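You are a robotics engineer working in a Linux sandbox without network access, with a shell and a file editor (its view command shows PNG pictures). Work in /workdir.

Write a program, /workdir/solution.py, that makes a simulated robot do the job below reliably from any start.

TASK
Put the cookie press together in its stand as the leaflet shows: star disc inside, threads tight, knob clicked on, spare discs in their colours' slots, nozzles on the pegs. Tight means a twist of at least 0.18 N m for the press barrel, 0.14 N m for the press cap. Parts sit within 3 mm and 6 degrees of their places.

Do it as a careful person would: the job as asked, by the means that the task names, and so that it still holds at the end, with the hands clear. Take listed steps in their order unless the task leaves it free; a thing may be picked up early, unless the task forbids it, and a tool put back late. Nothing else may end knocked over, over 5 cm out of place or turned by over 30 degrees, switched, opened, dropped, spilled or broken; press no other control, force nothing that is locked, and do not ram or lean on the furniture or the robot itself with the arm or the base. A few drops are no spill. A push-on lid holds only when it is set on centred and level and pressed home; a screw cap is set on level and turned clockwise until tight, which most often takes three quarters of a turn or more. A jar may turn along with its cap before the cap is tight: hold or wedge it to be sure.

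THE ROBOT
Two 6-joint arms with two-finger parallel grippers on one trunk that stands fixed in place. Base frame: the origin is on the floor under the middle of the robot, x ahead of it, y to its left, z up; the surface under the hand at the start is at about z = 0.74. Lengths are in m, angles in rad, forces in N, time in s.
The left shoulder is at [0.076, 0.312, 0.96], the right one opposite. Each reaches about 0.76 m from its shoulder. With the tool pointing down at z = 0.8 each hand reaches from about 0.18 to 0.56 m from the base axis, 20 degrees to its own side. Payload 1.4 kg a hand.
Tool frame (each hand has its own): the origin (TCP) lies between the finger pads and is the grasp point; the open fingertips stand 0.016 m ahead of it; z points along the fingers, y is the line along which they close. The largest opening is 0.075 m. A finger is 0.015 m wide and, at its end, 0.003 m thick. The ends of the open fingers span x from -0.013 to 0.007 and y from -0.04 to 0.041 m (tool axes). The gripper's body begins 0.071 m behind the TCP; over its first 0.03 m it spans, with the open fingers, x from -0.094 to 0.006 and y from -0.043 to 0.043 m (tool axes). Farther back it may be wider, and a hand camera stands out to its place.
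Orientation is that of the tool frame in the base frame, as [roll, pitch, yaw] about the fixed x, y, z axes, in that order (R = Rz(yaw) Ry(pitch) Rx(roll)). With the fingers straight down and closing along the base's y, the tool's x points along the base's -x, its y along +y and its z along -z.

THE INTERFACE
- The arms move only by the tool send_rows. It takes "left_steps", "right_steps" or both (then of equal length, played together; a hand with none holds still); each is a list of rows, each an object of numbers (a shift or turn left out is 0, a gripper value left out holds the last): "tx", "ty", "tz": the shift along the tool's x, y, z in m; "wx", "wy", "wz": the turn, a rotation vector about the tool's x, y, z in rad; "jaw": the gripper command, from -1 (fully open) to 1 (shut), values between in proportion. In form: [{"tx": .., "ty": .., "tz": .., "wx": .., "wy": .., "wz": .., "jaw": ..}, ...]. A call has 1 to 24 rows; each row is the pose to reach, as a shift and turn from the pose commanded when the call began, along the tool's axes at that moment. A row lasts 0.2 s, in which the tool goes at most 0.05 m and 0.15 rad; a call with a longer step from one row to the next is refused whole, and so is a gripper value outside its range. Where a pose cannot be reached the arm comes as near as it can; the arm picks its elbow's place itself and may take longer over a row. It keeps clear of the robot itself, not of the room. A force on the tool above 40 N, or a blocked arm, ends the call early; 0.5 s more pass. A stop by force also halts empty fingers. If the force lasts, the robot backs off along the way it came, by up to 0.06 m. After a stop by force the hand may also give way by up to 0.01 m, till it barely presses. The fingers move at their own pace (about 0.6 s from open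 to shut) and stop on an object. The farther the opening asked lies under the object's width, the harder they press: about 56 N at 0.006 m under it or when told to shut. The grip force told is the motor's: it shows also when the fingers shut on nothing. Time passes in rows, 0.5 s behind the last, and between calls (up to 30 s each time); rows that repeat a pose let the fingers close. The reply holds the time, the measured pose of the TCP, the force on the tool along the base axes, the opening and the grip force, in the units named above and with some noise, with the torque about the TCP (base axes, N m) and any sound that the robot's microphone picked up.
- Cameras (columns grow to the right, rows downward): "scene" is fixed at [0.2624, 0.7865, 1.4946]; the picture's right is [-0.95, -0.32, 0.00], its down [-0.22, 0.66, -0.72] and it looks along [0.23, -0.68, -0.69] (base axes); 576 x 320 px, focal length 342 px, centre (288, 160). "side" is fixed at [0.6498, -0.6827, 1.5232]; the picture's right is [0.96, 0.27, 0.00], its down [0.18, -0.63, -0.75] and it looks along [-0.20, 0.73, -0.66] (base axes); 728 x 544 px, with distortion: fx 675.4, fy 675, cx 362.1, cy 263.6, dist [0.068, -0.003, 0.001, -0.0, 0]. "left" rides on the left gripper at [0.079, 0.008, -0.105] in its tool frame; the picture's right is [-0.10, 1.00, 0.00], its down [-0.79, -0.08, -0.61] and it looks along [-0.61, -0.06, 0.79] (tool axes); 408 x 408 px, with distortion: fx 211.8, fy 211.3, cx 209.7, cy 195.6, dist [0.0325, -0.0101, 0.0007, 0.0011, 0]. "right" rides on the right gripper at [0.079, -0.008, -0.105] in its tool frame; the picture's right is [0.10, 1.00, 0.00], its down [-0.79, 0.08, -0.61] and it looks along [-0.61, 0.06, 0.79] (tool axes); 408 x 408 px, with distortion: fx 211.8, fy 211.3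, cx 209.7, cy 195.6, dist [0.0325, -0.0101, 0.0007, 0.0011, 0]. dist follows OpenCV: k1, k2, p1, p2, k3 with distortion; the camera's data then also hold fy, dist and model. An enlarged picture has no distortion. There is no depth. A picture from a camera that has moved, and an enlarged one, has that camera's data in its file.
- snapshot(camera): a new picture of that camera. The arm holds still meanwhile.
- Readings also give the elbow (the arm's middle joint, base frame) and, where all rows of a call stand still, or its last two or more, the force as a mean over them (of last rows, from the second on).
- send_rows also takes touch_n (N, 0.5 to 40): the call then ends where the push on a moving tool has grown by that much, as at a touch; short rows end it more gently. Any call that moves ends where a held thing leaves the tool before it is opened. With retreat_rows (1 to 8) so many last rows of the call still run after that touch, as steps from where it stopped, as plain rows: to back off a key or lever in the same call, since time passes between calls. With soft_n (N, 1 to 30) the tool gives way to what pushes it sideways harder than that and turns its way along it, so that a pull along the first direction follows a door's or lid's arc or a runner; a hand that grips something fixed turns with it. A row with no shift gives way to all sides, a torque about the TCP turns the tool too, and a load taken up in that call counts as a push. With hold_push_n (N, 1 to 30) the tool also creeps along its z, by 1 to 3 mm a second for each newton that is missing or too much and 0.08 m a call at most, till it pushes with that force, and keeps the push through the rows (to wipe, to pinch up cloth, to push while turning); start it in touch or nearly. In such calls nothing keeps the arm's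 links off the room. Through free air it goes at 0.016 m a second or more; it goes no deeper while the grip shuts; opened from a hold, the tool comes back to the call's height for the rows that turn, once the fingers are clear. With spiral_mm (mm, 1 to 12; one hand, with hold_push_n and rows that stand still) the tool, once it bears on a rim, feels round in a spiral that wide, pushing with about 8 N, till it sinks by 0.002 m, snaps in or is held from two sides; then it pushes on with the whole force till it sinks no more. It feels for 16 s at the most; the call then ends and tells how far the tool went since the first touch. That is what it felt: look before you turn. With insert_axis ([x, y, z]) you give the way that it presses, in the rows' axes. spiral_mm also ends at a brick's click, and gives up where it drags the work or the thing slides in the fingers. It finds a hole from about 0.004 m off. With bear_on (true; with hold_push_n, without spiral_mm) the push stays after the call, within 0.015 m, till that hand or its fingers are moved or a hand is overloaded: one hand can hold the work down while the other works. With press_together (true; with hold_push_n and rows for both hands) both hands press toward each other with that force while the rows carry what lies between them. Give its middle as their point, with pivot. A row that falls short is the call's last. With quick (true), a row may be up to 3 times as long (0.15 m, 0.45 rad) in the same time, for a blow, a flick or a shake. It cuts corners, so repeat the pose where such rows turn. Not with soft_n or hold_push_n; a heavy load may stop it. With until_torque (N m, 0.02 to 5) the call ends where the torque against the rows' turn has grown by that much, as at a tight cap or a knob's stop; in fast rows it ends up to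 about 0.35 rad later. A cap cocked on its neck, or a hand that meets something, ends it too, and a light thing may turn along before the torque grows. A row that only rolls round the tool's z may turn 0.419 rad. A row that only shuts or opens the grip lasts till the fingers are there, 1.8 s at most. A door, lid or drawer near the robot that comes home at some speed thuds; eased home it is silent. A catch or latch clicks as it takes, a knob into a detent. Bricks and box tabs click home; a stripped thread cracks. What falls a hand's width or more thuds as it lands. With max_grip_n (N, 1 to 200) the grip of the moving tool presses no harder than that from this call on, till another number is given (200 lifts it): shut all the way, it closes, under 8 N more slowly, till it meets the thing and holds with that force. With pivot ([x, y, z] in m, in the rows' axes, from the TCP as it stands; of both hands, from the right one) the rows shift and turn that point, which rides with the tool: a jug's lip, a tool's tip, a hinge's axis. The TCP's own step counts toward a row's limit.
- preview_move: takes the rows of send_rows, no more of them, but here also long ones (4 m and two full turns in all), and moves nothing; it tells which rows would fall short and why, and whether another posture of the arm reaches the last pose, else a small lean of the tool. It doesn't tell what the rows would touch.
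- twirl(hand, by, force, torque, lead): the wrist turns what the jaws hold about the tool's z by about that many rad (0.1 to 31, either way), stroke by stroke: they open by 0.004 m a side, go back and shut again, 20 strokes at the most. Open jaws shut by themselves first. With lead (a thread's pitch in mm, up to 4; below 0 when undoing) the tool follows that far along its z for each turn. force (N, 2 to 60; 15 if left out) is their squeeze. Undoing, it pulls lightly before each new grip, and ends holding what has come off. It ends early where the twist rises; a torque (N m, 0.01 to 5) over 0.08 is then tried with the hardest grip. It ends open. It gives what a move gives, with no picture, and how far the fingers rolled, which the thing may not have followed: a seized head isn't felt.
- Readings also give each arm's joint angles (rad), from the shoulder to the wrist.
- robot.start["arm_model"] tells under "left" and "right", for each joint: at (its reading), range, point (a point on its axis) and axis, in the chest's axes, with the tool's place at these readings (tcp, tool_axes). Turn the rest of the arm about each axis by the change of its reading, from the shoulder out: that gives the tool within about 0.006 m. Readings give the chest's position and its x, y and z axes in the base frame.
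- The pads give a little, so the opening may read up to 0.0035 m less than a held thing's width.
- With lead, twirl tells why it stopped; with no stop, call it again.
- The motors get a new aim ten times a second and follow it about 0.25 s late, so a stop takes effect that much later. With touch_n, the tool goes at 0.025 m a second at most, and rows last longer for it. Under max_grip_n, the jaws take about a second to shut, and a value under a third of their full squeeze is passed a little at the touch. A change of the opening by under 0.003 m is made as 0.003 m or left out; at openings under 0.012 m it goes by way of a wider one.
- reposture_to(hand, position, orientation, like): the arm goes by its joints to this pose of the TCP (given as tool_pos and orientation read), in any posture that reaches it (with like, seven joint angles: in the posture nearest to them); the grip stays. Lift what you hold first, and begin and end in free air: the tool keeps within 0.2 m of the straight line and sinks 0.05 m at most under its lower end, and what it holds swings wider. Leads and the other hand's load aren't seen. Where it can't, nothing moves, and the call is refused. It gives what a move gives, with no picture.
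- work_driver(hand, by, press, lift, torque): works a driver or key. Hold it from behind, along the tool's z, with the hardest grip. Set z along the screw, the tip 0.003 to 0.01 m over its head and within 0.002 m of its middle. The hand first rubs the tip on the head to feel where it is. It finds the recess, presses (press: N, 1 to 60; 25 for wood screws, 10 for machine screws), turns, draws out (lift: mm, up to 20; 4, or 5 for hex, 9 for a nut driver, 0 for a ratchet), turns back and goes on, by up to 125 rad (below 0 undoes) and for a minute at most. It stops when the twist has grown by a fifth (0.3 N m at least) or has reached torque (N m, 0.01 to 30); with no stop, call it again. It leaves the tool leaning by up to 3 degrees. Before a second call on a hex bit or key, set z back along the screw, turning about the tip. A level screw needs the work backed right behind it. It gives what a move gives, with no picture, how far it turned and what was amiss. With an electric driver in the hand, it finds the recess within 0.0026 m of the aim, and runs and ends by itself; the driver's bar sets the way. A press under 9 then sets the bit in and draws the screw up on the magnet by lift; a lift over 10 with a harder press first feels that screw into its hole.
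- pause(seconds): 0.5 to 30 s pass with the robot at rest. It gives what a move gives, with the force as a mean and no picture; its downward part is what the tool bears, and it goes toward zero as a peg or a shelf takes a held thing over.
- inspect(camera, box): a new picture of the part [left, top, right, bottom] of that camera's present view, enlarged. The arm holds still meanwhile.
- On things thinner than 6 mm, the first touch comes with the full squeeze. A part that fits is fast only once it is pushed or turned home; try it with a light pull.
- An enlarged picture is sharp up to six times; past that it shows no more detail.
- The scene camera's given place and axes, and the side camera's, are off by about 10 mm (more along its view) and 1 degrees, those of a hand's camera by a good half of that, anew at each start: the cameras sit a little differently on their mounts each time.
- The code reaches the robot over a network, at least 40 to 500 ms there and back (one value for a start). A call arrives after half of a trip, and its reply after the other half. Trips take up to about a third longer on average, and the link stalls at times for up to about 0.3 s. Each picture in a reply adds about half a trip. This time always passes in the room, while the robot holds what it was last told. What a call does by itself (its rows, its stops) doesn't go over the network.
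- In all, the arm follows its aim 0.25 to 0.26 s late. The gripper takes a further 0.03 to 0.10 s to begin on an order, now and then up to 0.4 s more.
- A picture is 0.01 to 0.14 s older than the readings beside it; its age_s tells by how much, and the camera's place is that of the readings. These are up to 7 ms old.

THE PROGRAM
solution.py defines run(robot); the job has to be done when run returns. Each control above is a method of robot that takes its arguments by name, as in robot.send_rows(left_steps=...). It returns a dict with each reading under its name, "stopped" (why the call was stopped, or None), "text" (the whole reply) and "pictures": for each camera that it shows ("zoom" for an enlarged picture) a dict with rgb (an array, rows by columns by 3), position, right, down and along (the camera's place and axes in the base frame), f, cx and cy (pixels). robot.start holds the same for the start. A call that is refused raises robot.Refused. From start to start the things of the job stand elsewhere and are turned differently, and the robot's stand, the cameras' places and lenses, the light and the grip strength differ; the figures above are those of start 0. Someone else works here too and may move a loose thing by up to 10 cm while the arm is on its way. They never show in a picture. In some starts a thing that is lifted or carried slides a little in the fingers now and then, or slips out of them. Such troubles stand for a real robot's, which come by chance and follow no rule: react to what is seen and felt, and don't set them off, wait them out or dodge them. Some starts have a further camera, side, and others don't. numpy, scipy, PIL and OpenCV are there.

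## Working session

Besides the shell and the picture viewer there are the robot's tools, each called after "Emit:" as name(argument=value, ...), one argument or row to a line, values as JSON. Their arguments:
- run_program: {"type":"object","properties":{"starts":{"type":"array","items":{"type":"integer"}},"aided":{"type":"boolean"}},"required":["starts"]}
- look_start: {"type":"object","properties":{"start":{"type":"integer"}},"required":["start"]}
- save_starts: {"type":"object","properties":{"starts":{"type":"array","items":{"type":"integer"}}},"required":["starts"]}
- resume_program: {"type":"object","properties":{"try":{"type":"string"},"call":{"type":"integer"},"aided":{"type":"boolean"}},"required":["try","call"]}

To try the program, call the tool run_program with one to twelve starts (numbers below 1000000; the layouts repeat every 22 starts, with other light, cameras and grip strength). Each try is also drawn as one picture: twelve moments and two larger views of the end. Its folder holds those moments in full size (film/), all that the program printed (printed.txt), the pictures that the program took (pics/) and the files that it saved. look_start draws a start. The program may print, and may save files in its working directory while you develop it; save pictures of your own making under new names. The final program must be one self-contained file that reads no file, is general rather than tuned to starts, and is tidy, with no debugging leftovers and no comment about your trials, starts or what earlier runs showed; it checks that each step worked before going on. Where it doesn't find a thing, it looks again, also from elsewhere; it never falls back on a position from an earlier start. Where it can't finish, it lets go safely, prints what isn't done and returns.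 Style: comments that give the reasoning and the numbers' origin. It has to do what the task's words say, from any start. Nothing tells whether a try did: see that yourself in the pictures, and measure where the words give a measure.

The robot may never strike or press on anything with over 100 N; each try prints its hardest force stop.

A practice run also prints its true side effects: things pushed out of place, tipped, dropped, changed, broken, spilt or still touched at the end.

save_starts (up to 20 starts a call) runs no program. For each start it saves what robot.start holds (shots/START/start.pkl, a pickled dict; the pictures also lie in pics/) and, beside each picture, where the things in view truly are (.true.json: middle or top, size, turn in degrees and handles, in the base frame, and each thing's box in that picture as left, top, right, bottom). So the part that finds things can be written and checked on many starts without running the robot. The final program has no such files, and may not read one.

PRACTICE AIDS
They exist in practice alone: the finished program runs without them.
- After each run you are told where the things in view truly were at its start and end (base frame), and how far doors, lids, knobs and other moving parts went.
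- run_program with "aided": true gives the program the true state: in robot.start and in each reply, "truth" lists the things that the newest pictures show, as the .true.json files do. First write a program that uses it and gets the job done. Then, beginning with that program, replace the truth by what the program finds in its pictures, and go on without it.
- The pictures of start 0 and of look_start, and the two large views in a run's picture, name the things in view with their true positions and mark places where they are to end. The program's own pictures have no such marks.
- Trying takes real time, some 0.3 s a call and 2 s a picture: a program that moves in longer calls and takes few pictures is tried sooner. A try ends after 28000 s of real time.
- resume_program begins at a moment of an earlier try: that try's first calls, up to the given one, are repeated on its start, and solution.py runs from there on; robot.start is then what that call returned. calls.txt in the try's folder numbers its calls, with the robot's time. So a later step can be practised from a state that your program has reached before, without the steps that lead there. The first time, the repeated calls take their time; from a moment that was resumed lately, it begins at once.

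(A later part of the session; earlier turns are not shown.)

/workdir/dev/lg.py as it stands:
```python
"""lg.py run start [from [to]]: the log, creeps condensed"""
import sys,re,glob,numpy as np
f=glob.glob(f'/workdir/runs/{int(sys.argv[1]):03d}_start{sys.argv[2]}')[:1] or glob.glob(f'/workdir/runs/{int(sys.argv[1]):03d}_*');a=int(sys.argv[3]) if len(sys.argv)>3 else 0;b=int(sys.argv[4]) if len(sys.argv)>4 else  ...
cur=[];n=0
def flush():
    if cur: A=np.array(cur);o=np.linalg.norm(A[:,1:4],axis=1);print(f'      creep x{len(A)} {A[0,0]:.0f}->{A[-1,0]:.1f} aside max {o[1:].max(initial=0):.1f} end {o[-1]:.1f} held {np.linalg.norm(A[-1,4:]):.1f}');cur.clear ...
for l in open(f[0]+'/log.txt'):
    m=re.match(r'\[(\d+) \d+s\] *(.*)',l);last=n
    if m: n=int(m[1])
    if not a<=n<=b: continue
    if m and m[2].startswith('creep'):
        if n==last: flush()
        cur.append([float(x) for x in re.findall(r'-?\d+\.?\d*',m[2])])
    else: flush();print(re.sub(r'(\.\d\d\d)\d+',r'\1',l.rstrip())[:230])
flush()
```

```bash
cd /workdir && cat src/70_hands.py src/65_eyes.py
```

```text
# --------------------------------------------------------------------------
# Handling: taking, passing, lowering, pressing and screwing.
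# --------------------------------------------------------------------------

LIGHT, FIRM = 4, 34  # N to seat a loose part, and at most for a push fit (they take up to 25)


def hold_of(arm):
    return Hold(arm, Grip(inverse(arm.held.pose), arm.width))


class Hands:
    def __init__(self, bench, planner, eyes):
        self.bench, self.planner, self.eyes = bench, planner, eyes

    def close_on(self, hold, thing, tool):
        """Come up to a part, see where it is, and shut the fingers on it."""
        arm, grip, kind = hold.arm, hold.grip, KINDS[thing.name]
        self.bench.go(arm, arm.model.solve(tool @ STANDOFF), grip.opening)
        for short, stride, doubt in ((25 * MM, 8 * MM, spread(5, 2.5, 2, 5)), (0, 4 * MM, spread(1.5, 1.5, 1, 1))):
            seen = displaced(thing, kind.offset(thing, self.eyes.spot([arm], thing, doubt, 12 * MM)))
            thing, tool = seen, seen.pose @ inverse(thing.pose) @ tool
            if np.linalg.norm(step_between(arm.tool, tool)[3:]) > 2.5 * DEG:
                arm.follow(np.array([arm.q, arm.model.solve(tool @ STANDOFF)]), 0.015)
            if arm.creep(tool @ shift(z=-short), PADS, tool[:3, 2], stride) > 4 * MM:
                raise Setback(f"the fingers met something at the {thing.name}")
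        if grip.bears:
            tool = shift(z=-HOVER) @ tool
            arm.creep(shift(z=-10 * MM) @ tool, TIPS, -UP)
            arm.send([arm.aim + arm.strain(arm.q, LIGHT, TIPS)])
        arm.grip(kind.squeeze)
        note("gripped", arm.width, grip.width, arm.reading("gripper_force"))
        if not max(grip.width - 4.5 * MM, EMPTY) < arm.width < grip.width + 2.5 * MM:
            arm.release(grip.opening)
            raise Setback(f"the fingers missed the {thing.name}")
        arm.held = thing.at(inverse(tool) @ thing.pose)

    def seize(self, hold, thing):
        self.bench.park(self.bench.other(hold.arm))
        hold.arm.model.trim(np.eye(4))
        self.close_on(hold, thing, hold.arm.model.tool(self.planner.stance(hold, thing)[0]))
        del self.bench.things[thing.name]

    def take(self, hold, thing):
        self.seize(hold, thing)
        hold.arm.glide(LIFT * UP, PADS)
        self.eyes.check_load(hold.arm)

    def let_go(self, arm):
        """Open the fingers a little and draw them back."""
        arm.relax()
        if arm.held and not self.bench.other(arm).held:
            self.bench.things[arm.held.name] = arm.load
        arm.release(min(arm.width + PLAY, OPEN))
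        arm.withdraw()

    def pass_over(self, giver, taker):
        self.bench.park(taker.arm)
        postures = self.planner.meeting(giver.arm.held.name, giver, taker)
        self.bench.go(giver.arm, postures[0])
        grip = inverse(giver.arm.model.tool(postures[0]) @ giver.arm.held.pose) @ taker.arm.model.tool(postures[1])
        self.eyes.check_load(giver.arm)
        self.close_on(taker, giver.arm.load, giver.arm.load.pose @ grip)
        self.let_go(giver.arm)
        self.bench.park(giver.arm)
        self.eyes.check_load(taker.arm)

    def set_down(self, arm, target):
        self.bench.park(self.bench.other(arm))
        tool = arm.model.tool(self.planner.stance(hold_of(arm), target)[0])
        self.bench.go(arm, arm.model.solve(shift(z=0.02) @ tool))
        arm.creep(shift(z=-6 * MM) @ tool, PADS, -UP)
        self.let_go(arm)

    def put_aside(self, arm):
        """Set the held part down on a bare spot, in a steady way if the grip allows it."""
        for tilt in (*KINDS[arm.held.name].steady, *range(0, 181, 30)):
            stops = self.planner.stops(arm.held.name, [tilt])
            costs = [self.planner.stance(hold_of(arm), stop)[1] for stop in stops]
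            if np.isfinite(costs).any():
                return self.set_down(arm, stops[np.argmin(costs)])
        raise Setback(f"no place to put the {arm.held.name} down")

    def empty(self, ring):
        """Take the ring and tip it out, low over a bare spot."""
        stops = [stop.at(shift(z=height) @ stop.pose) for height in (0.02, 0.05, 0.09)
                 for stop in self.planner.stops(ring.name, [115])]
        hold = self.planner.best_hold(ring, stops)
        self.take(hold, ring)
        options = [self.planner.stance(hold, stop) for stop in stops]
        note("empty", show(hold), np.array([cost for _, cost in options]))
        self.bench.go_to_any(hold.arm, [posture for posture, cost in options if np.isfinite(cost)], None)

    def rake(self, thing):
        """Drag a part under the fingertips, toward the robot and into the open."""
        arm, tool, way = self.planner.touch(thing, self.planner.way_out(thing))
        note("rake", thing.name, way / MM)
        self.bench.park(self.bench.other(arm))
        arm.model.trim(np.eye(4))
        self.bench.go(arm, arm.model.solve(shift(z=LIFT) @ tool), 0.0)
        arm.creep(tool, TIPS, -UP, 8 * MM)
        arm.creep(shift(z=-LIFT) @ tool, TIPS, -UP)
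        arm.glide(way, TIPS, 4 * MM)
        arm.glide((LIFT + HOVER) * UP, TIPS)

    def show_barrel(self, arm):
        """Show the other camera both sides of the barrel that the fingers leave free, for its arrow."""
        helper, offers = self.bench.other(arm), self.planner.offers[arm][:600]
        self.bench.park(helper)
        offers = offers[arm.clearance(offers, OPEN, self.bench.obstacles(arm), arm.held) > TRANSIT_MARGIN]
        for sign in (1, -1):
            side = sign * unit(np.cross(arm.held.axis, (0, 1, 0)))
            sides = arm.model.tool(offers)[:, :3, :3] @ side
            self.bench.go(arm, offers[np.argmax(sides @ (0, helper.model.foot[1, 3], 0.3))])
            sense = self.eyes.arrow_from(arm.load, rotate(arm.tool, side))
            if sense:
                arm.held = arm.held if sense > 0 else upended(arm.held)
                return
        raise Setback("the barrel's arrow is not to be seen")

    def line_up(self, arm, goal, seat, guides):
        """Hold the part just over where it goes in. Returns the tool's goal and the part's leading point."""
        self.bench.park(self.bench.other(arm))
        posture, _ = self.planner.stance(hold_of(arm), goal, seat.rise)
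        entry = seat.entry * MM
        self.bench.go(arm, arm.model.solve(shift(z=entry + 0.018) @ arm.model.tool(posture)))
        self.eyes.watch(self.bench.other(arm), arm.load, [arm.q, posture])
        lowest = np.r_[goal.middle[:2], goal.bottom]
        watchers = self.eyes.watching(arm.load)
        # A part that is dropped in cannot feel its way, and must be seen within its 1 mm of play.
        for attempt, near in enumerate([MM] * 4 if seat.push else np.linspace(0.65 * MM, MM, 8)):
            for watcher in watchers if attempt == 0 else [arm]:
                self.eyes.register(watcher, goal.middle, seat.landmark)
            if attempt == 0:
                aside = self.eyes.sway(watchers, guides, lowest + entry * UP)
            self.eyes.check_load(arm, watchers)
            step = KINDS[goal.name].offset(arm.load, goal.at(shift(*aside) @ goal.pose))
            tool = displaced(arm.load, step).pose @ inverse(arm.held.pose)
            point = carry(inverse(tool), lowest + aside)
            note("askew", step / spread(1, 1, 1, 1), aside / MM, tr(goal.name))
            if np.linalg.norm(step[3:]) > (10 if attempt else 25) * DEG:
                raise Setback(f"the {goal.name} is askew in the fingers")
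            righted = arm.model.solve(shift(z=entry + 0.012) @ tool)
            if np.linalg.norm(step[3:]) > (1.3 + 0.5 * attempt) * DEG and arm.model.slack(righted) > -0.05:
                self.bench.go(arm, righted)
            elif attempt and np.linalg.norm(arm.miss(tool, point)[:2]) < near:
                return tool, point
            arm.creep(shift(z=entry + 3 * MM) @ tool, point, -UP, 8 * MM, 0.8 * near)
        if not seat.push:
            raise Setback(f"the {goal.name} is not over its seat")
        return tool, point

    def press(self, arm, tool, point, seat):
        """Push the part straight down from where it is, the harder the more it sticks.

        Returns whether it got home: with a snap, or to a standstill at its goal.
        """
        steer, left = -arm.miss(tool, point)[:2], -arm.miss(tool, point)[2]
        push, stuck, aside, home = 0, 0, np.zeros(2), False
        while push <= seat.most_push(left) and left > -6 * MM and not home:
            path = arm.model.solve(shift(*steer, -arm.miss(tool, point)[2] - np.array([0, 3 * MM])) @ tool)
            arm.send(arm.paced(np.array([arm.aim, leading(path)[0] + arm.strain(path[1], push, point)]), 0.01))
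            before, left, aside = left, FLEX * push - arm.miss(tool, point)[2], arm.miss(tool, PADS)[:2]
            note("  push", push, left / MM, -arm.miss(tool, PADS) / MM, steer / MM, step_between(tool, arm.tool)[3:] / DEG, arm.reading("wrist_force"))
            if not seat.snaps:
                steer += 0.6 * (aside - aside.clip(-1.5 * MM, 1.5 * MM))  # a long part buckles aside, and then jams
            stuck = stuck + 1 if before - left < 1 * MM else 0
            push += 2 if stuck else -1 if before - left > 6 * MM and push else 0
            rests = left < 2.5 * MM and stuck > 1 and np.linalg.norm(aside) < 4 * MM
            home = "snap" in arm.sounds if seat.snaps else rests or left < -4 * MM
        eased = arm.model.solve(shift(*-aside.clip(-1.5 * MM, 1.5 * MM), left) @ tool)
        arm.send(arm.paced(np.array([arm.aim, eased]), 0.01))
        return home

    def lower(self, arm, tool, point, seat):
        """Lower the part into its seat; where it catches on a rim, feel round for the way in."""
        arm.sounds = ""
        for radius in (0, 2 * MM, 3.5 * MM):
            if radius:
                angles, radii = np.arange(25) * np.pi / 4, radius * np.sin(np.linspace(0, np.pi, 25)).clip(0) ** 0.5
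                sway = shift(radii * np.cos(angles), radii * np.sin(angles), -arm.miss(tool, point)[2])
                path = arm.model.solve(sway @ tool)
                arm.send(leading(path) + arm.strain(path[0], 3, point))
            arm.creep(shift(z=min(seat.guided * MM, -arm.miss(tool, point)[2])) @ tool, point, -UP)
            if self.press(arm, tool, point, seat):
                return True
        return False

    def centre(self, arm, goal):
        """A disc rolls along its slot till it finds a rest. Shift it, turned as it rests, to the middle."""
        opening, watchers = arm.width + PLAY, self.eyes.watching(goal)
        arm.relax()
        arm.release(opening)
        for near in np.linspace(1.3 * MM, 2.2 * MM, 7):
            disc = self.bench.things[goal.name] = self.eyes.spot(watchers, goal, spread(2.5, 2, 2, 2))
            note("rolled", (disc.middle - goal.middle) / MM)
            if np.linalg.norm((disc.middle - goal.middle)[:2]) < near:
                break
            arm.grip(KINDS[goal.name].squeeze)
            arm.glide(4 * MM * UP, PADS)
            disc = self.eyes.spot(watchers, disc.at(shift(z=3 * MM) @ disc.pose), spread(2.5, 2, 2, 2))
            arm.creep(shift(*goal.middle + MM * UP - disc.middle) @ arm.tool, PADS, -UP, across=0.8 * MM)
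            arm.release(opening)
        arm.withdraw()

    def stroke(self, arm, path, limit=np.inf):
        """Turn notch by notch till the twist passes a limit. Returns the twists read."""
        twists = []
        while len(twists) < len(path) // 2 and max(twists, default=0) <= limit:
            notch = path[2 * len(twists):][:3]
            arm.send(leading(notch) + arm.strain(notch[0], 2 * np.isfinite(limit), PADS))  # 2 N make the thread take
            twists.append(arm.reading("torque")[2])
            note("  twist", twists[-1], arm.miss(arm.model.tool(notch[2]), PADS) / MM, arm.reading("wrist_force"))
        return twists

    def screw(self, thing, grips, twist):
        """Turn a part clockwise, stroke by stroke, till it resists with a twist. Returns the twist reached."""
        arm, tools = self.planner.sweep(thing, grips)
        self.bench.park(self.bench.other(arm))
        self.bench.go(arm, arm.model.solve(tools[0] @ STANDOFF), OPEN)
        limit, resisted = None, 0.0
        for _ in range(int(1000 * DEG / (len(tools) // 2 * NOTCH)) + 4):  # both threads take two turns
            seen = self.eyes.spot([arm], thing, spread(2, 2, 1.5, 0.1))
            path = arm.model.solve(shift(*seen.middle - thing.middle) @ tools)
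            arm.creep(arm.model.tool(path[0]), PADS, tools[0, :3, 2], 8 * MM)
            if limit is None:
                # A stroke with open fingers shows what the joints' friction adds to the
                # reading. The reading is good to 0.05 N m; go twice that beyond.
                twists = self.stroke(arm, path)
                friction = np.median(twists)
                limit = friction + twist + 0.1
                note("free", np.array(twists) * 10)
            else:
                arm.grip(30)
                twists = self.stroke(arm, path, limit)
                note("stroke", np.array(twists) * 10, limit, arm.width, fresh(arm, thing.name, "ring"))
                # A jerk may fake the stop; the true one is met again after a new grip.
                if resisted and twists[-1] > limit:
                    self.let_go(arm)
                    return max(resisted, twists[-1]) - friction
                resisted = twists[-1] if twists[-1] > limit else 0.0
                if resisted:
                    arm.relax()
                arm.release(OPEN)
            arm.follow(np.vstack([arm.q, path[:2 * len(twists):4][::-1]]), 0.04)
        raise Setback(f"the {thing.name} does not get tight")


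# --------------------------------------------------------------------------
# Close looks, to guide the hands.
# --------------------------------------------------------------------------

class Eyes:
    def __init__(self, bench):
        self.bench = bench

    def spot(self, arms, thing, freedom, margin=8 * MM, points=None, rivals=(), outsiders=()):
        """Look at a thing from where the arms are. Returns it at its fitted pose, or a rival that fits better.

        Outsiders are far-fetched poses, to be tried only if nothing else fits.
        """
        points, others = thing.corners if points is None else points, self.bench.beside(thing.name)
        views = [arm.look(points, margin, others=self.bench.other(arm).body()) for arm in arms]
        found = match(views, thing, freedom, others)
        note("spot", thing.name, len(arms), found.score, found.count, step_between(thing.pose, found.thing.pose) / spread(1, 1, 1, 1), thing=found.thing, views=len(arms))
        for rival in rivals:
            other = match(views, rival, freedom, others)
            note("rival", other.score, other.count)
            found = other if other.score > found.score + 0.05 and other.count > found.count / 2 else found
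        if found.score < 0.55:  # it may have slid, rolled or been moved farther than was thought
            views = [arm.look(points, margin + 20 * MM, others=self.bench.other(arm).body()) for arm in arms]
            steps = self.bench.random.normal(0, 2.5, (20, 6)) @ (np.diag(freedom) if freedom.ndim == 1 else freedom.T)
            guesses = [*(displaced(thing, step) for step in steps), *outsiders]
            best = max((match(views, guess, freedom, others) for guess in guesses),
                       key=lambda other: other.score * min(other.count / (found.count + 1), 1))
            found = best if best.score > max(0.55, found.score + 0.12) else found
            note("wider", thing.name, best.score, best.count, step_between(thing.pose, best.thing.pose) / spread(1, 1, 1, 1), thing=best.thing, views=len(arms))
        if found.score < 0.4:
            raise Setback(f"the {thing.name} is not where it should be")
        return found.thing

    def check_load(self, arm, arms=None):
        """See how the part sits in the fingers; it can slide and pivot between the pads."""
        load = arm.load
        wobble = 4 if load.shape is DISC and arm.width > 0.02 else 1.5  # a disc held by its rim
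        freedom = np.kron(np.eye(2), arm.tool[:3, :3]) * np.r_[3 * MM, 1 * MM, 3 * MM, np.radians([wobble, 6, wobble])]
        pivoted = arm.tool @ shift(*PADS) @ ry(np.arange(-90, 91, 15) * DEG) @ shift(*-PADS) @ arm.held.pose
        load = self.spot(arms or [arm], load, about(carry(arm.tool, PADS) - load.middle) @ freedom,
                         outsiders=[*map(load.at, pivoted)])
        arm.held = load.at(inverse(arm.tool) @ load.pose)

    def sway(self, arms, guides, point):
        """How far aside the parts that guide another stand at a point; they have some play."""
        moves = [self.spot(arms, guide, spread(1, 1, 1, 2)).pose @ inverse(guide.pose) for guide in guides]
        return (np.mean([carry(move, point) for move in moves or [np.eye(4)]], axis=0) - point) * (1, 1, 0)

    def in_sight(self, arm, thing):
        """Whether enough of a thing shows to place the camera by it."""
        blockers = [*self.bench.beside(thing.name), *arm.body()[:2], arm.palm_front(), *self.bench.other(arm).body()]
        return Trace(arm.field(), thing, blockers).count > (30 if thing.name in KINDS else 60)

    def register(self, arm, point, landmark=None):
        """Trim an arm's model so that it sees the stand, near a point, right where it is.

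        Over the press little of the stand may show, so a part of the press serves as a second landmark.
        """
        stand, correction, doubt = self.bench.things["stand"], np.eye(4), 4
        point = np.r_[point[:2], stand.middle[2]]
        arm.model.trim(correction)
        if self.in_sight(arm, stand):
            seen = self.spot([arm], stand, about(point - stand.middle) * spread(2.5, 2, 0.4, 0.6), 0.08, point[None])
            correction, doubt = stand.pose @ inverse(seen.pose), 1
            arm.model.trim(correction)
        part = self.bench.things.get(landmark)
        if part and self.in_sight(arm, part):
            seen = self.spot([arm], part, spread(doubt, doubt, 0.01, 0.01), 12 * MM)
            arm.model.trim(part.pose @ inverse(seen.pose) @ correction)

    def watching(self, thing, within=0.46):
        """The arms whose cameras have a thing in near view."""
        return [arm for arm in self.bench.arms
                if np.linalg.norm(arm.field().eye - thing.middle) < within and arm.field().frames(thing.middle, 15)]

    def watch(self, helper, thing, postures=()):
        """Bring a camera to look at a thing, crosswise to the other arm's and clear of its postures."""
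        other = self.bench.other(helper)
        sight = unit(other.field().eye - thing.middle)
        below = max(0.025, 0.4 * (thing.middle[2] - self.bench.things["stand"].middle[2]))
        keep_off = [link for q in postures for link in other.body(q)]
        for far in (0.34, 0.44):
            choice, _ = self.bench.vantages(helper, thing, below, far,
                                            lambda sights: np.abs(np.cross(sights, sight)[:, 2]), keep_off)
            if len(choice):
                return self.bench.go_to_any(helper, choice, 0.0)

    def arrow_from(self, barrel, side):
        """Look for the barrel's arrow from one side. Returns its sense along the barrel's z, or 0."""
        arm = self.bench.face(barrel, lambda sights: 3 * sights @ side)
        view = arm.look(barrel.corners, 10 * MM, others=self.bench.other(arm).body())
        self.bench.park(arm)
        others = self.bench.around("barrel")
        return arrow_sense(view, match([view], barrel, spread(4, 3, 2, 3), others).thing, others)

    def examine(self, name, landmark=None):
        """Measure a part on the stand with both cameras."""
        thing = self.bench.things[name]
        for arm in self.bench.arms:
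            if arm not in self.watching(thing, 0.37) or not self.in_sight(arm, self.bench.things["stand"]):
                self.watch(arm, thing)
        for arm in self.watching(thing):
            self.register(arm, thing.middle, landmark)
        rivals = tipped(thing) if name == "star disc" else ()  # it can catch on the ring's mouth
        freedom = about(thing.pose[:3, 3] - thing.middle) * spread(1.5, 3, 3, 3)  # it leans about its foot
        self.bench.things[name] = self.spot(self.watching(thing), thing, freedom, rivals=rivals)
        return self.bench.things[name]
```

```bash
cd /workdir && cat src/35_kinds.py src/40_bench.py src/45_calibration.py
```

```text
# --------------------------------------------------------------------------
# What is known of each kind of part: how it may lie and how it may be held.
# --------------------------------------------------------------------------

PLAY = 11 * MM  # how much wider than a part the fingers open
HOVER = 5 * MM  # from this height, fingertips feel their way down to a surface


@dataclass(eq=False)
class Grip:
    tool: np.ndarray  # in the part's frame
    width: float
    cost: float = 0.0
    bears: bool = False  # the fingertips are set on what the part lies on

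    @property
    def opening(self):
        return min(self.width + PLAY, OPEN)


def side_grips(width, height, depth, cost=0.0, leans=(-180, 180)):
    """Grips across the axis; the pads touch `depth` ahead of the TCP, the tips are at 16."""
    return [Grip(shift(z=height * MM) @ ry(np.pi - lean * DEG) @ shift(z=-depth * MM), width * MM, cost)
            for lean in np.arange(*leans, 7.5)]


def end_grip(length, depth, cost=0.0):
    """A grip along the axis, which lies `depth` ahead of the TCP."""
    return Grip(shift(z=length * MM / 2) @ rx(np.pi / 2) @ shift(z=-depth * MM), length * MM, cost)


def flat_grip(lean):
    """A grip on the rim of a disc that lies flat, with the fingertips' lowest corners.

    The more the hand leans, the sooner something else of it touches down first.
    """
    tool = ry(np.pi - lean * DEG) @ shift(*-TIPS) @ shift(-6 * MM * np.sign(lean))
    return Grip(tool, 47 * MM, 1.5 + (lean / 35) ** 4, bears=True)


def upended(thing):
    return thing.at(thing.pose @ shift(*thing.shape.middle) @ rx(np.pi) @ shift(*-thing.shape.middle))


def tipped(thing):
    """The thing tipped up to eight sides, as if it had come to lie on some edge."""
    leaning = [displaced(thing, np.r_[0, 0, 0, turn, 0]) for turn in polygon(22 * DEG, 8)]
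    return [other.at(shift(z=thing.bottom - other.bottom) @ other.pose) for other in leaning]


def resting(shape, tilt):
    """The pose of a tilted shape that lies on z = 0 with its middle over the origin."""
    pose = ry(tilt * DEG) @ rz(np.pi / 2) @ shift(*-shape.middle)
    return shift(z=-carry(pose, shape.corners)[:, 2].min()) @ pose


@dataclass(eq=False)
class Kind:
    shape: Shape
    colours: tuple
    rests: tuple  # tilts at which it comes to rest: the usual ones, then the others
    steady: tuple  # tilts at which it may be set down on the table
    squeeze: float  # N
    grips: list
    sides: int = 36
    reversible: bool = False

    @cached_property
    def turns(self):
        """The turns that leave the part as it is."""
        spins = Thing("spins", self.shape, rz(np.arange(self.sides) * 2 * np.pi / self.sides))
        return np.vstack([spins.pose, upended(spins).pose]) if self.reversible else spins.pose

    def offset(self, part, goal):
        """The shortest step, about its middle, that lays a part on a goal."""
        goals = goal.pose @ self.turns
        turns = swing(part.axis, goals[:, :3, 2]) if self.sides > 6 else step_between(part.pose, goals)[:, 3:]
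        return np.r_[goal.middle - part.middle, turns[dot(turns, turns).argmin()]]


def disc_kind(colour):
    grips = [end_grip(2, 23), *side_grips(47, 1, 11.5, 0.1, (-90, 90)), *map(flat_grip, np.arange(-35, 36, 7))]
    return Kind(DISC, (colour,), ((0,), (25, 90)), (), 20, grips, reversible=True)


def nozzle_kind():
    """Its cylinder is just long enough for two hands: one from the tip's side, one from the base's."""
    grips = [grip for depth, cost in ((11, 0), (13.5, 0.4))
             for grip in side_grips(25, 13, depth, cost, (-60, 60)) + side_grips(25, 4.5, depth + 0.5, cost, (60, 300))]
    return Kind(NOZZLE, STEEL, ((0,), (106,)), (0, 106), 25, [*grips, end_grip(42, 12, 1.5)])


STEEL = ("wood", "grey", "black")  # whatever it mirrors
NOZZLES = ["first nozzle", "second nozzle", "third nozzle"]
# The big ones come first, since they hide the others. The push fits need a hard squeeze.
KINDS = {
    "barrel": Kind(BARREL, STEEL, ((90,), (0, 76)), (0, 180, 90), 30,
                   side_grips(48, 62, 3) + side_grips(48, 42, 6, 0.1) + side_grips(48, 42, 11.5, 0.6)),
    "plunger": Kind(PLUNGER, STEEL, ((0,), (99,)), (0, 99), 50, side_grips(9, 100, 7) + side_grips(9, 55, 10)
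                    + side_grips(9, 78, 11, 0.5) + side_grips(9, 30, 10, 0.5)),
    "ring": Kind(RING, STEEL, ((0, 180), (90,)), (0,), 25,
                 side_grips(58, 19, 10, 0, (-90, 90)) + side_grips(58, 7, 10, 0, (90, 270)), sides=6),
    "cap": Kind(CAP, STEEL, ((0, 180), (18, 90, 162)), (0,), 25,
                side_grips(58, 12, 9, 0, (-90, 90)) + side_grips(58, 5, 9, 0, (90, 270))),
    "red disc": disc_kind("red"), "green disc": disc_kind("green"), "blue disc": disc_kind("blue"),
    "star disc": disc_kind("yellow"),
    "knob": Kind(KNOB, ("black",), ((0, 180), (58, 90)), (0,), 45, side_grips(38, 18, 5) + side_grips(38, 16, 11, 0.3)),
    **dict.fromkeys(NOZZLES, nozzle_kind()),
}


# --------------------------------------------------------------------------
# The bench: what stands where, and how the arms get about in it.
# --------------------------------------------------------------------------

# The robot's plinth and mast, and bounds beyond which the room may have walls.
SURROUNDINGS = Thing("surroundings", Shape([
    prism(rectangle(350, 900, -25), 0, 170), turned([(60, 170), (60, 900)]), prism(rectangle(500, 2000, 1150), 0, 900),
    *(prism(rectangle(2000, 500, 0, y), 0, 900) for y in (-1050, 1050))]), shift(z=TABLE))
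# Until the parts are found, the hands keep above the tallest (the plunger on its board).
UNEXPLORED = Thing("unexplored", Shape([prism(rectangle(700, 1600, 650), 0, 140),
                                        prism(rectangle(300, 1600, 830), 0, 400)]), shift(z=TABLE))
TRANSIT_MARGIN = 18 * MM  # a moving hand trails its aim by about a centimetre


def joint_distance(a, b):
    """About how far the hand travels, in metres."""
    return np.linalg.norm((a - b) * (0.5, 0.5, 0.4, 0.25, 0.17, 0.1), axis=-1)


def cheapest_path(costs, true_cost, patience):
    """Cheapest way from node 0 to node 1, or none; the guessed costs are checked only as needed."""
    checked = set()
    for _ in range(patience):
        totals, before = dijkstra(costs, indices=0, return_predecessors=True)
        if np.isinf(totals[1]):
            break
        path = [1]
        while path[0] != 0:
            path.insert(0, before[path[0]])
        for edge in sorted(set(zip(path, path[1:])) - checked, key=min):
            guess, costs[edge] = costs[edge], true_cost(*edge)
            checked.add(edge)
            if costs[edge] > guess + 0.02:
                break
        else:
            return path
    return []


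class Bench:
    def __init__(self, robot):
        readings = dict(robot.start)
        self.arms = [Arm(robot, side, readings) for side in ("left", "right")]
        self.things, self.explored = {}, False
        self.random = np.random.default_rng(0)

    def other(self, arm):
        return self.arms[arm is self.arms[0]]

    def around(self, *names):
        """All things but the named ones."""
        return [thing for name, thing in self.things.items() if name not in names]

    def beside(self, name):
        """All that may hide the named thing, held parts too."""
        return [*self.around(name), *(load for load in self.loads() if load.name != name)]

    def holder(self):
        return next((arm for arm in self.arms if arm.held), None)

    def loads(self):
        return [arm.load for arm in self.arms if arm.held]

    def obstacles(self, arm):
        other = self.other(arm)
        return [*self.around(), SURROUNDINGS, *other.body(), *([other.load] if other.held else []),
                *([] if self.explored else [UNEXPLORED])]

    def route(self, arm, goal, width):
        """Corners of a free joint path, or None. The detours raise the hand or draw it back."""
        ends = np.array([arm.q, goal])
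        obstacles = self.obstacles(arm)
        room = arm.clearance(ends, width, obstacles, arm.held)

        def true_cost(i, j):
            line = np.linspace(nodes[i], nodes[j], int(lengths[i, j] / 0.012) + 3)
            # Near its ends, a path need not have more room than they have.
            wanted = (room - 1 * MM + 0.15 * joint_distance(line[:, None], ends)).min(1).clip(None, TRANSIT_MARGIN)
            lack = np.zeros(len(line))
            for k in (1, 2, 0):
                lack[k::3] = (wanted[k::3] - arm.clearance(line[k::3], width, obstacles, arm.held)).clip(0)
                if (lack > 1 * MM + wanted.clip(0) / 2).any():
                    return np.inf
            return lengths[i, j] + 4 * MM * (lack.max() / MM) ** 2

        escapes = np.vstack([*(ends - lift * np.eye(6)[1] for lift in (0.1, 0.22, 0.4)),
                             arm.model.solve(arm.model.tool(ends) @ shift(z=-0.08))])
        for extra in (0, 12, 30, 100):
            scattered = self.random.choice(escapes, extra) + self.random.normal(0, 0.25, (extra, 6))
            nodes = np.vstack([escapes, scattered, OUTER_LOOKOUT])
            nodes = nodes[arm.model.slack(nodes) > 0]
            nodes = np.vstack([ends, nodes[arm.clearance(nodes, width, obstacles, arm.held) > 5 * MM]])
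            lengths = joint_distance(nodes[:, None], nodes) + 0.02
            path = cheapest_path(lengths.copy(), true_cost, 40 + 3 * extra)
            if path:
                return nodes[path]
        return None

    def go(self, arm, goal, width=None):
        """Move an arm through free air, opening or narrowing its fingers on the way."""
        if arm.model.slack(goal) < -0.05:
            raise Setback(f"the {arm.side} arm does not reach")
        if joint_distance(arm.q, goal) > 3 * MM or width is not None:
            self.go_to_any(arm, [goal], width)

    def go_to_any(self, arm, goals, width):
        for goal in goals:
            corners = self.route(arm, goal, max(arm.width, width or 0))
            if corners is not None:
                return arm.follow(corners, 0.02 if arm.held else 0.045, width)
        raise Setback(f"no free way for the {arm.side} arm")

    def park(self, arm):
        if joint_distance(arm.q, OUTER_LOOKOUT) > 0.03:
            self.go(arm, OUTER_LOOKOUT)

    def park_both(self):
        with suppress(Setback):  # the right arm may have to make way first
            self.park(self.arms[0])
        self.park(self.arms[1])
        self.park(self.arms[0])

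    def panorama(self, arm, posture=None):
        if posture is not None:
            self.park(self.other(arm))
            self.go(arm, posture, None if arm.held else 0.0)  # shut fingers hide less
        arm.model.trim(np.eye(4))
        return arm.panorama([*self.other(arm).body(), *self.loads()])

    def viewpoints(self, arm, point, near, far, count=3000):
        """Postures in which a point lies in the half of the picture that the fingers leave free."""
        uniform = self.random.uniform
        cameras = (shift(*point) @ rz(uniform(-np.pi, np.pi, count)) @ ry(uniform(5, 65, count) * DEG)
                   @ shift(z=uniform(near, far, count)) @ rx(np.pi) @ rz(uniform(-np.pi, np.pi, count))
                   @ rx(-uniform(18, 26, count) * DEG) @ ry(uniform(-12, 12, count) * DEG))
        postures = arm.model.solve(cameras @ inverse(arm.model.mount))
        postures = postures[arm.model.slack(postures) > 0.08]
        return postures[arm.clearance(postures, OPEN, self.obstacles(arm), arm.held) > TRANSIT_MARGIN]

    def vantages(self, arm, thing, below, far, taste, keep_off=()):
        """The best viewpoints of a thing and their merits; `taste` rates the directions toward the camera.

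        They aim somewhat below the thing, so that what it stands on shows too.
        """
        point = thing.middle - below * UP
        choice = self.viewpoints(arm, point, 0.22, far, 8000)
        choice = choice[arm.clearance(choice, OPEN, keep_off) > TRANSIT_MARGIN]
        sights = arm.model.camera(choice)[:, :3, 3] - point
        merits = taste(unit(sights)) - np.linalg.norm(sights, axis=1) - 0.3 * joint_distance(choice, arm.q)
        blockers = [*self.other(arm).body(), *self.around(thing.name)]
        shortlist = np.argsort(-merits)[:120:3]
        for i in shortlist:
            hidden = np.any([other.hides(point + sights[i], thing.corners) for other in blockers], axis=0)
            merits[i] -= 2 * hidden.mean()
        best = shortlist[np.argsort(-merits[shortlist])[:4]]
        return choice[best], merits[best]

    def face(self, thing, taste):
        """Bring the empty hand that can do so best to look at a thing. Returns its arm."""
        options = {arm: self.vantages(arm, thing, 0.025, 0.45, taste) for arm in self.arms if not arm.held}
        arm = max(options, key=lambda arm: options[arm][1].max(initial=-np.inf))
        self.go_to_any(arm, options[arm][0], 0.0)
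        return arm


# --------------------------------------------------------------------------
# Calibration. The readings are off by degrees and the fits are good to half
# a millimetre, so each arm is measured against the stand before it works.
# --------------------------------------------------------------------------

class Calibration:
    def __init__(self, bench):
        self.bench = bench
        self.sightings = {arm: [] for arm in bench.arms}

    def find_mount(self, arm):
        """Place the camera by the look of its own fingers."""
        fingers = Thing("fingers", finger_outline(arm.width), arm.tool)
        view = arm.look(carry(arm.tool, fingers.shape.edges[:, :3]), 8 * MM)
        view.blockers = []
        found = match([view], fingers, spread(5, 5, 0.5, 0.5))
        note("mount", arm.side, found.score, step_between(np.eye(4), inverse(arm.tool) @ found.thing.pose) / spread(1, 1, 1, 1))
        if found.score > 0.55:
            arm.model.mount = inverse(arm.model.skew) @ inverse(found.thing.pose) @ view.pose

    def add(self, arm, view, found):
        """Keep the stand's pose as the camera saw it, and how sure that is."""
        seen = inverse(view.pose) @ found.thing.pose @ shift(*STAND.middle)
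        axes = np.kron(np.eye(2), view.pose[:3, :3])
        doubt = np.linalg.inv(axes.T @ found.information @ axes + np.diag(spread(20, 20, 5, 5) ** -2))
        # The model leaves about 0.4 mm and 0.1 degrees at the camera unexplained.
        lever = about(-seen[:3, 3])
        doubt += lever * spread(0.4, 0.4, 0.1, 0.1) ** 2 @ lever.T
        self.sightings[arm].append((arm.q, seen, np.linalg.inv(np.linalg.cholesky(doubt))))

    def misfits(self, arm):
        if not self.sightings[arm]:
            return np.zeros((0, 6))
        q, seen, weight = map(np.array, zip(*self.sightings[arm]))
        expected = inverse(arm.model.camera(q)) @ self.bench.things["stand"].pose @ shift(*STAND.middle)
        return np.einsum("nij,nj->ni", weight, step_between(seen, expected))

    def fit(self):
        """Both arms' errors and the stand's place on the table, from all sightings."""
        arms, stand = self.bench.arms, self.bench.things["stand"]

        def residuals(guess):
            stand.pose = shift(*guess[:2] * 0.01, TABLE) @ rz(guess[2] * DEG)
            for arm, errors in zip(arms, guess[3:].reshape(2, -1)):
                arm.model.set_errors(errors * Kinematics.DOUBT)
            misfits = np.vstack([self.misfits(arm) for arm in arms])
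            # A sighting that is far off was a false match, and counts less.
            return np.r_[guess[3:], (misfits / (1 + dot(misfits, misfits)[:, None] / 25) ** 0.35).ravel()]

        guess = np.r_[stand.pose[:2, 3] / 0.01, heading(stand.pose) / DEG,
                      np.ravel([arm.model.errors / Kinematics.DOUBT for arm in arms])]
        residuals(least_squares(residuals, guess, method="lm", xtol=1e-4, ftol=1e-4).x)

    def sight(self, arm):
        """Look at the stand from where the arm is."""
        stand = self.bench.things["stand"]
        doubt = max(1.0, 5 * 0.6 ** len(self.sightings[arm]))
        view = arm.look(stand.corners, 12 * MM * doubt, others=self.bench.other(arm).body())
        found = match([view], stand, about(view.eye - stand.middle) * spread(3, 3, 0.9, 0.9) * doubt)
        found = match([view], found.thing, spread(3, 3, 2, 1))
        note("sight", arm.side, found.score, found.count, step_between(stand.pose, found.thing.pose) / spread(1, 1, 1, 1))
        if found.score > 0.45 and found.count > 150:
            self.add(arm, view, found)
            self.fit()

    def measure(self, arm):
        """Sight the stand from postures that differ as much as possible."""
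        choice = self.bench.viewpoints(arm, self.bench.things["stand"].middle, 0.24, 0.45)
        tour = [arm.q]
        for _ in range(9):
            tour.append(choice[np.linalg.norm(choice[:, None] - tour, axis=2).min(1).argmax()])
        tour[0] = OUTER_LOOKOUT
        while tour:
            self.bench.go(arm, tour.pop(joint_distance(np.array(tour), arm.q).argmin()))
            self.sight(arm)
        note("misfits", np.linalg.norm(self.misfits(arm), axis=1), arm.model.errors / np.r_[spread(1, 1, 1, 1), np.full(10, DEG), spread(1, 1, 1, 1)])

    def first_sight(self, arm):
        """Search a panorama for the stand, whose tilt and distance may seem well off."""
        for posture in (INNER_LOOKOUT, INNER_LOOKOUT + 25 * DEG * np.eye(6)[0], OUTER_LOOKOUT):
            view = self.bench.panorama(arm, posture)
            for guess in scan([view], "stand", STAND, (0,), 1)[:30]:
                freedom = np.c_[np.diag(spread(6, 6, 3, 4)), np.r_[0.05 * (view.eye - guess.middle), 0, 0, 0]]
                found = match([view], match([view], guess, freedom).thing, spread(3, 3, 2, 1))
                if found.score > SURE and found.count > 200:
                    note("first sight", found.score, found.count, found.thing.middle * 1000, heading(found.thing.pose) / DEG)
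                    self.bench.things.setdefault("stand", found.thing)
                    self.add(arm, view, found)
                    return self.fit()
        raise Setback("the stand is not to be seen")

    def run(self):
        """Measure each arm that has not yet had sightings enough."""
        arms = [arm for arm in self.bench.arms if len(self.sightings[arm]) < 8]
        for arm in arms:
            if not self.sightings[arm] and arm.width > OPEN / 2:
                self.find_mount(arm)
            self.bench.park(arm)
        for arm in arms:
            self.first_sight(arm)
            self.measure(arm)
```

```bash
cd /workdir && python3 dev/lg.py 47 144 0 430 | cut -c1-230 | grep -v "  creep" | head -150
```

```text
[1 0s] mount left 0.824 [ 0. 5.3 3.6 0. -0.1 -0.1]
[4 3s] mount right 0.753 [ 6.8 -2.1 -8.8 -0.1 0. 0. ]
[15 8s] first sight 0.787 400 [483.2 68.7 741.8] 6.067
[17 18s] sight left 0.768 400 [-0.2 -8.2 5.8 -1.2 -1.2 -0.6]
[20 23s] sight left 0.738 387 [ 0.9 4.1 -0.5 1.5 0.4 0.4]
[23 32s] sight left 0.688 395 [-0.3 -0.4 0.9 0.1 0.2 0.1]
[25 36s] sight left 0.726 404 [ 0.4 -1.3 0.6 -0.4 -0.2 0.2]
[27 42s] sight left 0.786 398 [-3.2 -1.6 -1. -0.6 0.1 0. ]
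[29 46s] sight left 0.720 394 [-0.6 -1.5 0.2 -0. 0.2 -0.3]
[31 50s] sight left 0.721 376 [ 0.7 0.3 -1. 0.5 0.2 0.2]
[33 54s] sight left 0.659 397 [-0.1 3.6 -2.6 0.2 0.2 0.2]
[35 58s] sight left 0.731 399 [-1.8 -1.2 -0. -0.1 0.2 -0.5]
[38 65s] sight left 0.761 403 [ 0.4 -2.1 0.7 -0.3 -0.2 -0.2]
[38 65s] misfits [1.3 2.2 3.1 2. 1.7 1.8 2. 2.3 2.4 2.2 1.8] [ 0. 0. 4.6 0.5 -0. -0. -0. -0.1 -0.1 -2.7 -2.5 -1.4 0.2 0.7 0.3 0.4 0.4 -0.1 -0.1 0.2 0.2 0.1]
[48 72s] first sight 0.890 399 [506.1 71. 794.4] 3.175
[50 83s] sight right 0.880 398 [-7.8 -4.8 -5.7 0.5 0.8 -0.1]
[53 90s] sight right 0.816 399 [ 0.9 6. 5.3 0.7 -0.3 0.1]
[55 95s] sight right 0.899 385 [ 0.4 -1. 1.4 0.1 -0.3 0.1]
[58 100s] sight right 0.896 374 [-1.1 -1.8 -1.2 -0.3 0.3 -0. ]
[60 103s] sight right 0.893 400 [ 1.8 -3.1 0.7 0.5 0.1 -0.4]
[62 106s] sight right 0.909 393 [ 2.7 -1.1 0.6 0.4 -0.3 -0.2]
[65 114s] sight right 0.854 379 [ 3. -1.2 0.2 0.1 -0.3 -0.3]
[67 119s] sight right 0.797 398 [ 0. -1.4 0.7 0.1 -0.1 -0. ]
[69 124s] sight right 0.885 404 [-1.3 -1.1 0.8 0. 0.1 0. ]
[71 128s] sight right 0.844 386 [ 2.6 -0.7 -0.4 -0. 0. -0.1]
[71 128s] misfits [2.3 1.8 3.8 3.3 3.7 1.9 2.2 2.9 1.2 1.6 1.6] [12.1 0.4 -7.2 -0.6 -0.5 -0.1 -0.8 -0.3 0. 6.2 1. -1.4 0.3 0.3 0.4 0.6 0.5 -0.1 0.1 0.2 0.5 0.1]
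[107 144s] found stand 0.817 [476.5 26.7 754.7] [ 0. -0. 10.]
[107 144s] found leaflet 0.917 [762.7 -0.5 872.5] [-0. -0. 10.]
[107 144s] found first board 0.713 [ 519.2 -263.6 745. ] [ 0. 0. 10.]
[107 144s] found second board 0.612 [534.9 297.3 744.8] [ 0. -0. 10.]
[107 144s] found barrel 0.651 [633.9 315.9 774.4] [-4.9 -8.7 -0.3]
[107 144s] found plunger 0.755 [ 524.8 -186.7 805.2] [-0.1 -0. 10. ]
[107 144s] found ring 0.786 [446.6 268.8 759.8] [ 0. -0.1 10. ]
[107 144s] found cap 0.630 [569.7 201.6 757.5] [-0.3 0.1 10. ]
[107 144s] found red disc 0.822 [ 499.9 -319. 772.6] [-10. 0. -0.1]
[107 144s] found green disc 0.762 [ 539.1 -319.2 773. ] [-10. -0.2 0.1]
[107 144s] found blue disc 0.745 [ 578.8 -319.6 772.6] [-10. -0.3 0. ]
[107 144s] found star disc 0.913 [ 449.7 -321.6 760.7] [ 0. -0.1 10. ]
[107 144s] found knob 0.741 [ 624.3 -277.3 761. ] [ 0.7 -0.6 10. ]
[107 144s] found first nozzle 0.729 [511. 387.9 771.1] [-0.2 -0.2 10. ]
[107 144s] found second nozzle 0.769 [374.2 364.8 750.3] [-9.7 -0. -2.6]
[107 144s] found third nozzle 0.635 [573. 309.8 770.8] [ 0.4 0. 10. ]
[107 144s] arrow 0.079 0.294
[107 144s] arrow 0.363 0.119
[107 144s] arrow 0.0 0.0
[107 144s] arrow 0.0 0.0
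[108 176s] CHECKPOINT red disc
[108 176s] plan red disc 2 R2/180 (0.56,0.06,t90)
[110 180s] spot red disc 1 0.867 52 [ 0.6 0.3 0.2 0. 0.4 -0.5]
[115 183s] spot red disc 1 0.862 53 [ 0.1 -0.4 0.1 -0. -0.1 -0.1]
[123 191s] gripped 0.001 0.002 23.3
[125 193s] spot red disc 1 0.923 44 [-0.1 -0.9 0.4 -0.7 0.1 0.1]
[125 193s] plan red disc 1 (0.56,0.06,t90)
[129 205s] spot stand 1 0.733 181 [-0.3 -2.3 1.7 0.2 -0.1 -0.1]
[130 205s] spot stand 1 0.920 152 [ 2. 3.6 2. -0.1 0. 0.2]
[132 205s] spot red disc 2 0.785 96 [-2. -0.1 0.2 -0.1 1. 0.3]
[132 205s] askew [ 1.4 3. -33. -0.5 -0. -0.2] [0. 0. 0.] heart [0.565, 0.075, 0.814] y-176 t90
[139 210s] spot stand 1 0.931 157 [ 2.3 4.3 2.6 -0.1 0. 0.1]
[141 210s] spot red disc 2 0.848 97 [ 0.1 -0.1 -0. 0.3 -0. -0.3]
[141 210s] askew [ 0.4 0.2 -15.3 -0.5 -0. -0.1] [0. 0. 0.] heart [0.565, 0.078, 0.796] y-175 t90
[149 217s]   push 0 -0.371 [-0.6 -0.4 -0.4] [-0.5 0.2] [ 0.3 0.1 -0. ] [-0.8 -1.9 1.5]
[150 218s]   push 0 -0.792 [-0.1 -0.2 -0.8] [-0.5 0.2] [ 0.4 0. -0. ] [-0.5 0.8 1.2]
[151 219s]   push 2 -1.019 [-0.1 -0.2 -1.8] [-0.5 0.2] [0.3 0. 0. ] [-1.1 -1.6 4.4]
[156 222s] spot red disc 2 0.894 66 [-2.7 -0.6 -0.1 0.2 0. 0.2]
[156 222s] rolled [-2.7 -0.6 -0.1]
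[161 226s] spot red disc 2 0.858 71 [ 0.2 -0.1 2.3 -0.4 -0. -0.3]
[169 232s] spot red disc 2 0.903 65 [ 0.8 0.4 -0.1 0.1 0. -0.1]
[169 232s] rolled [ 0.7 0.4 -0.1]
[171 234s] spot stand 1 0.722 164 [-0. -1.9 1.8 0.1 -0.1 -0.1]
[172 234s] spot stand 1 0.897 164 [ 1.6 3.6 3.6 -0.1 0. 0.1]
[174 234s] spot red disc 2 0.851 87 [-0.4 0.1 0.1 0.1 0. 0.2]
[174 234s] INSERTED red disc [0.4 0.5 0. 0.2 0. 0.1] heart [0.566, 0.079, 0.781] y-175 t90 | stand [0.48, 0.038, 0.756] y5 t0
[175 236s] CHECKPOINT blue disc
[175 236s] plan blue disc 2 R2/180 (0.56,0.03,t90)
[179 245s] spot blue disc 1 0.872 42 [ 7.8 -1. -0.2 0. -0. -2.9]
[182 250s] SETBACK blue disc the right arm is stretched out [<FrameSummary file solution.py, line 1005 in creep>, <FrameSummary file solution.py, line 967 in glide>, <FrameSummary file solution.py, line 955 in send_shifts>, <Frame
[183 253s]    << send_rows stops so far: 1 | stopped in row 13 (right hand): the arm was blocked; the commanded pose is now the measured one
[183 253s] SETBACK survey the right arm was stopped: stopped in row 13 (right hand): the arm was blocked; the commanded pose is now the measured one [<FrameSummary file solution.py, line 1266 in go>, <FrameSummary file solution.py
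[184 256s]    << send_rows stops so far: 1
[193 260s]    << send_rows stops so far: 1
[202 262s]    << reposture_to stops so far: 1
[203 265s]    << send_rows stops so far: 1
[212 269s]    << send_rows stops so far: 1
[220 269s] found stand 0.803 [476.1 26.7 754.9] [ 0. 0. 10.]
[220 269s] found leaflet 0.919 [762.1 -0.4 872.6] [ 0. -0. 10.]
[220 269s] found first board 0.771 [ 519.3 -263.3 745. ] [-0. 0. 10.]
[220 269s] found second board 0.762 [534.5 297.3 744.7] [ 0. -0. 10.]
[220 269s] found barrel 0.643 [633.4 315.8 774. ] [-4.9 -8.7 -0.2]
[220 269s] found plunger 0.790 [ 524.3 -186.5 804.4] [-0. 0. 10.]
[220 269s] found ring 0.779 [446. 268.7 759.9] [ 0.1 -0.1 10. ]
[220 269s] found cap 0.640 [568.8 201.6 757.8] [-0.4 0.1 10. ]
[220 269s] found red disc 0.803 [562. 64.8 779.9] [ 0.7 -10. 0.2]
[220 269s] found green disc 0.753 [ 538.7 -318.9 773.3] [-10. -0.3 -0.1]
[220 269s] found blue disc 0.723 [ 578.1 -319.2 772.9] [-10. -0.4 0.2]
[220 269s] found star disc 0.915 [ 449.6 -321.4 760.6] [ 0.1 -0. 10. ]
[220 269s] found knob 0.736 [ 624.4 -277. 761.2] [ 0.5 -0.8 10. ]
[220 269s] found first nozzle 0.751 [510.1 387.8 771.4] [-0.2 -0.2 10. ]
[220 269s] found second nozzle 0.758 [373.5 364.7 750.6] [-9.7 -0. -2.6]
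[220 269s] found third nozzle 0.588 [572.3 309.9 770.6] [ 0.7 -0. 10. ]
[220 269s] arrow 0.063 0.342
[220 269s] arrow 0.41 0.086
[220 269s] arrow 0.0 0.0
[220 269s] arrow 0.0 0.0
[221 301s]    << pause stops so far: 1
[221 301s] CHECKPOINT blue disc
[221 301s] plan blue disc 2 R2/180 (0.56,0.03,t90)
[222 305s]    << send_rows stops so far: 1
[223 306s]    << send_rows stops so far: 1
[224 306s] spot blue disc 1 0.869 37 [10.7 0.9 0.1 -0. 0.2 -2.2]
[225 308s]    << send_rows stops so far: 1
[226 308s]    << send_rows stops so far: 1
[227 309s]    << send_rows stops so far: 1
[228 310s]    << send_rows stops so far: 1
[229 311s]    << send_rows stops so far: 1
[230 312s]    << send_rows stops so far: 1
[231 312s]    << send_rows stops so far: 1
[232 313s]    << send_rows stops so far: 1
[233 314s]    << send_rows stops so far: 1
[234 315s]    << send_rows stops so far: 1
[235 315s] spot blue disc 1 0.866 69 [ 4.7 0.4 0.4 -0. -1.1 -1. ]
[235 315s] SETBACK blue disc the right arm is stretched out [<FrameSummary file solution.py, line 1977 in seize>, <FrameSummary file solution.py, line 1960 in close_on>, <FrameSummary file solution.py, line 941 in follow>, <FrameS
[236 318s]    << send_rows stops so far: 1
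[237 321s]    << send_rows stops so far: 1
[246 325s]    << send_rows stops so far: 1
[255 329s]    << send_rows stops so far: 1
[264 333s]    << send_rows stops so far: 1
[272 333s] found stand 0.810 [476.8 27.1 755. ] [ 0. 0. 10.]
[272 333s] found leaflet 0.914 [763.2 -0.3 872.6] [ 0. -0. 10.]
[272 333s] found first board 0.762 [ 520.1 -263.5 744.9] [-0. 0. 10.]
[272 333s] found second board 0.752 [535.2 297.8 744.6] [ 0. -0. 10.]
[272 333s] found barrel 0.654 [634.1 316.3 774.3] [-4.9 -8.7 -0.3]
[272 333s] found plunger 0.772 [ 525.1 -186.3 804.1] [-0. 0. 10.]
[272 333s] found ring 0.767 [446.6 269.1 760. ] [ 0.1 -0.1 10. ]
[272 333s] found cap 0.645 [569.7 202. 757.8] [-0.3 0.1 10. ]
[272 333s] found red disc 0.796 [562.9 65.2 779.9] [ 0.6 -10. 0.2]
[272 333s] found green disc 0.758 [ 539.6 -318.8 773. ] [-10. -0.3 -0.1]
[272 333s] found blue disc 0.724 [ 579.3 -319.2 772.7] [-10. -0.4 0.2]
[272 333s] found star disc 0.919 [ 450.2 -321.2 760.7] [ 0.1 -0. 10. ]
[272 333s] found knob 0.703 [ 624.8 -276.9 761. ] [ 0.9 -0.7 9.9]
[272 333s] found first nozzle 0.757 [510.7 388.2 771.6] [-0.2 -0.2 10. ]
[272 333s] found second nozzle 0.788 [374. 365. 750.8] [-9.7 -0.1 -2.5]
[272 333s] found third nozzle 0.589 [573. 310.5 770.7] [ 0.6 0.1 10. ]
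[272 333s] arrow 0.179 0.258
[272 333s] arrow 0.462 0.110
[272 333s] arrow 0.0 0.0
[272 333s] arrow 0.0 0.0
[273 365s]    << pause stops so far: 1
[273 365s] CHECKPOINT blue disc
[273 365s] plan blue disc 2 R2/180 (0.56,0.03,t90)
[274 369s]    << send_rows stops so far: 1
```

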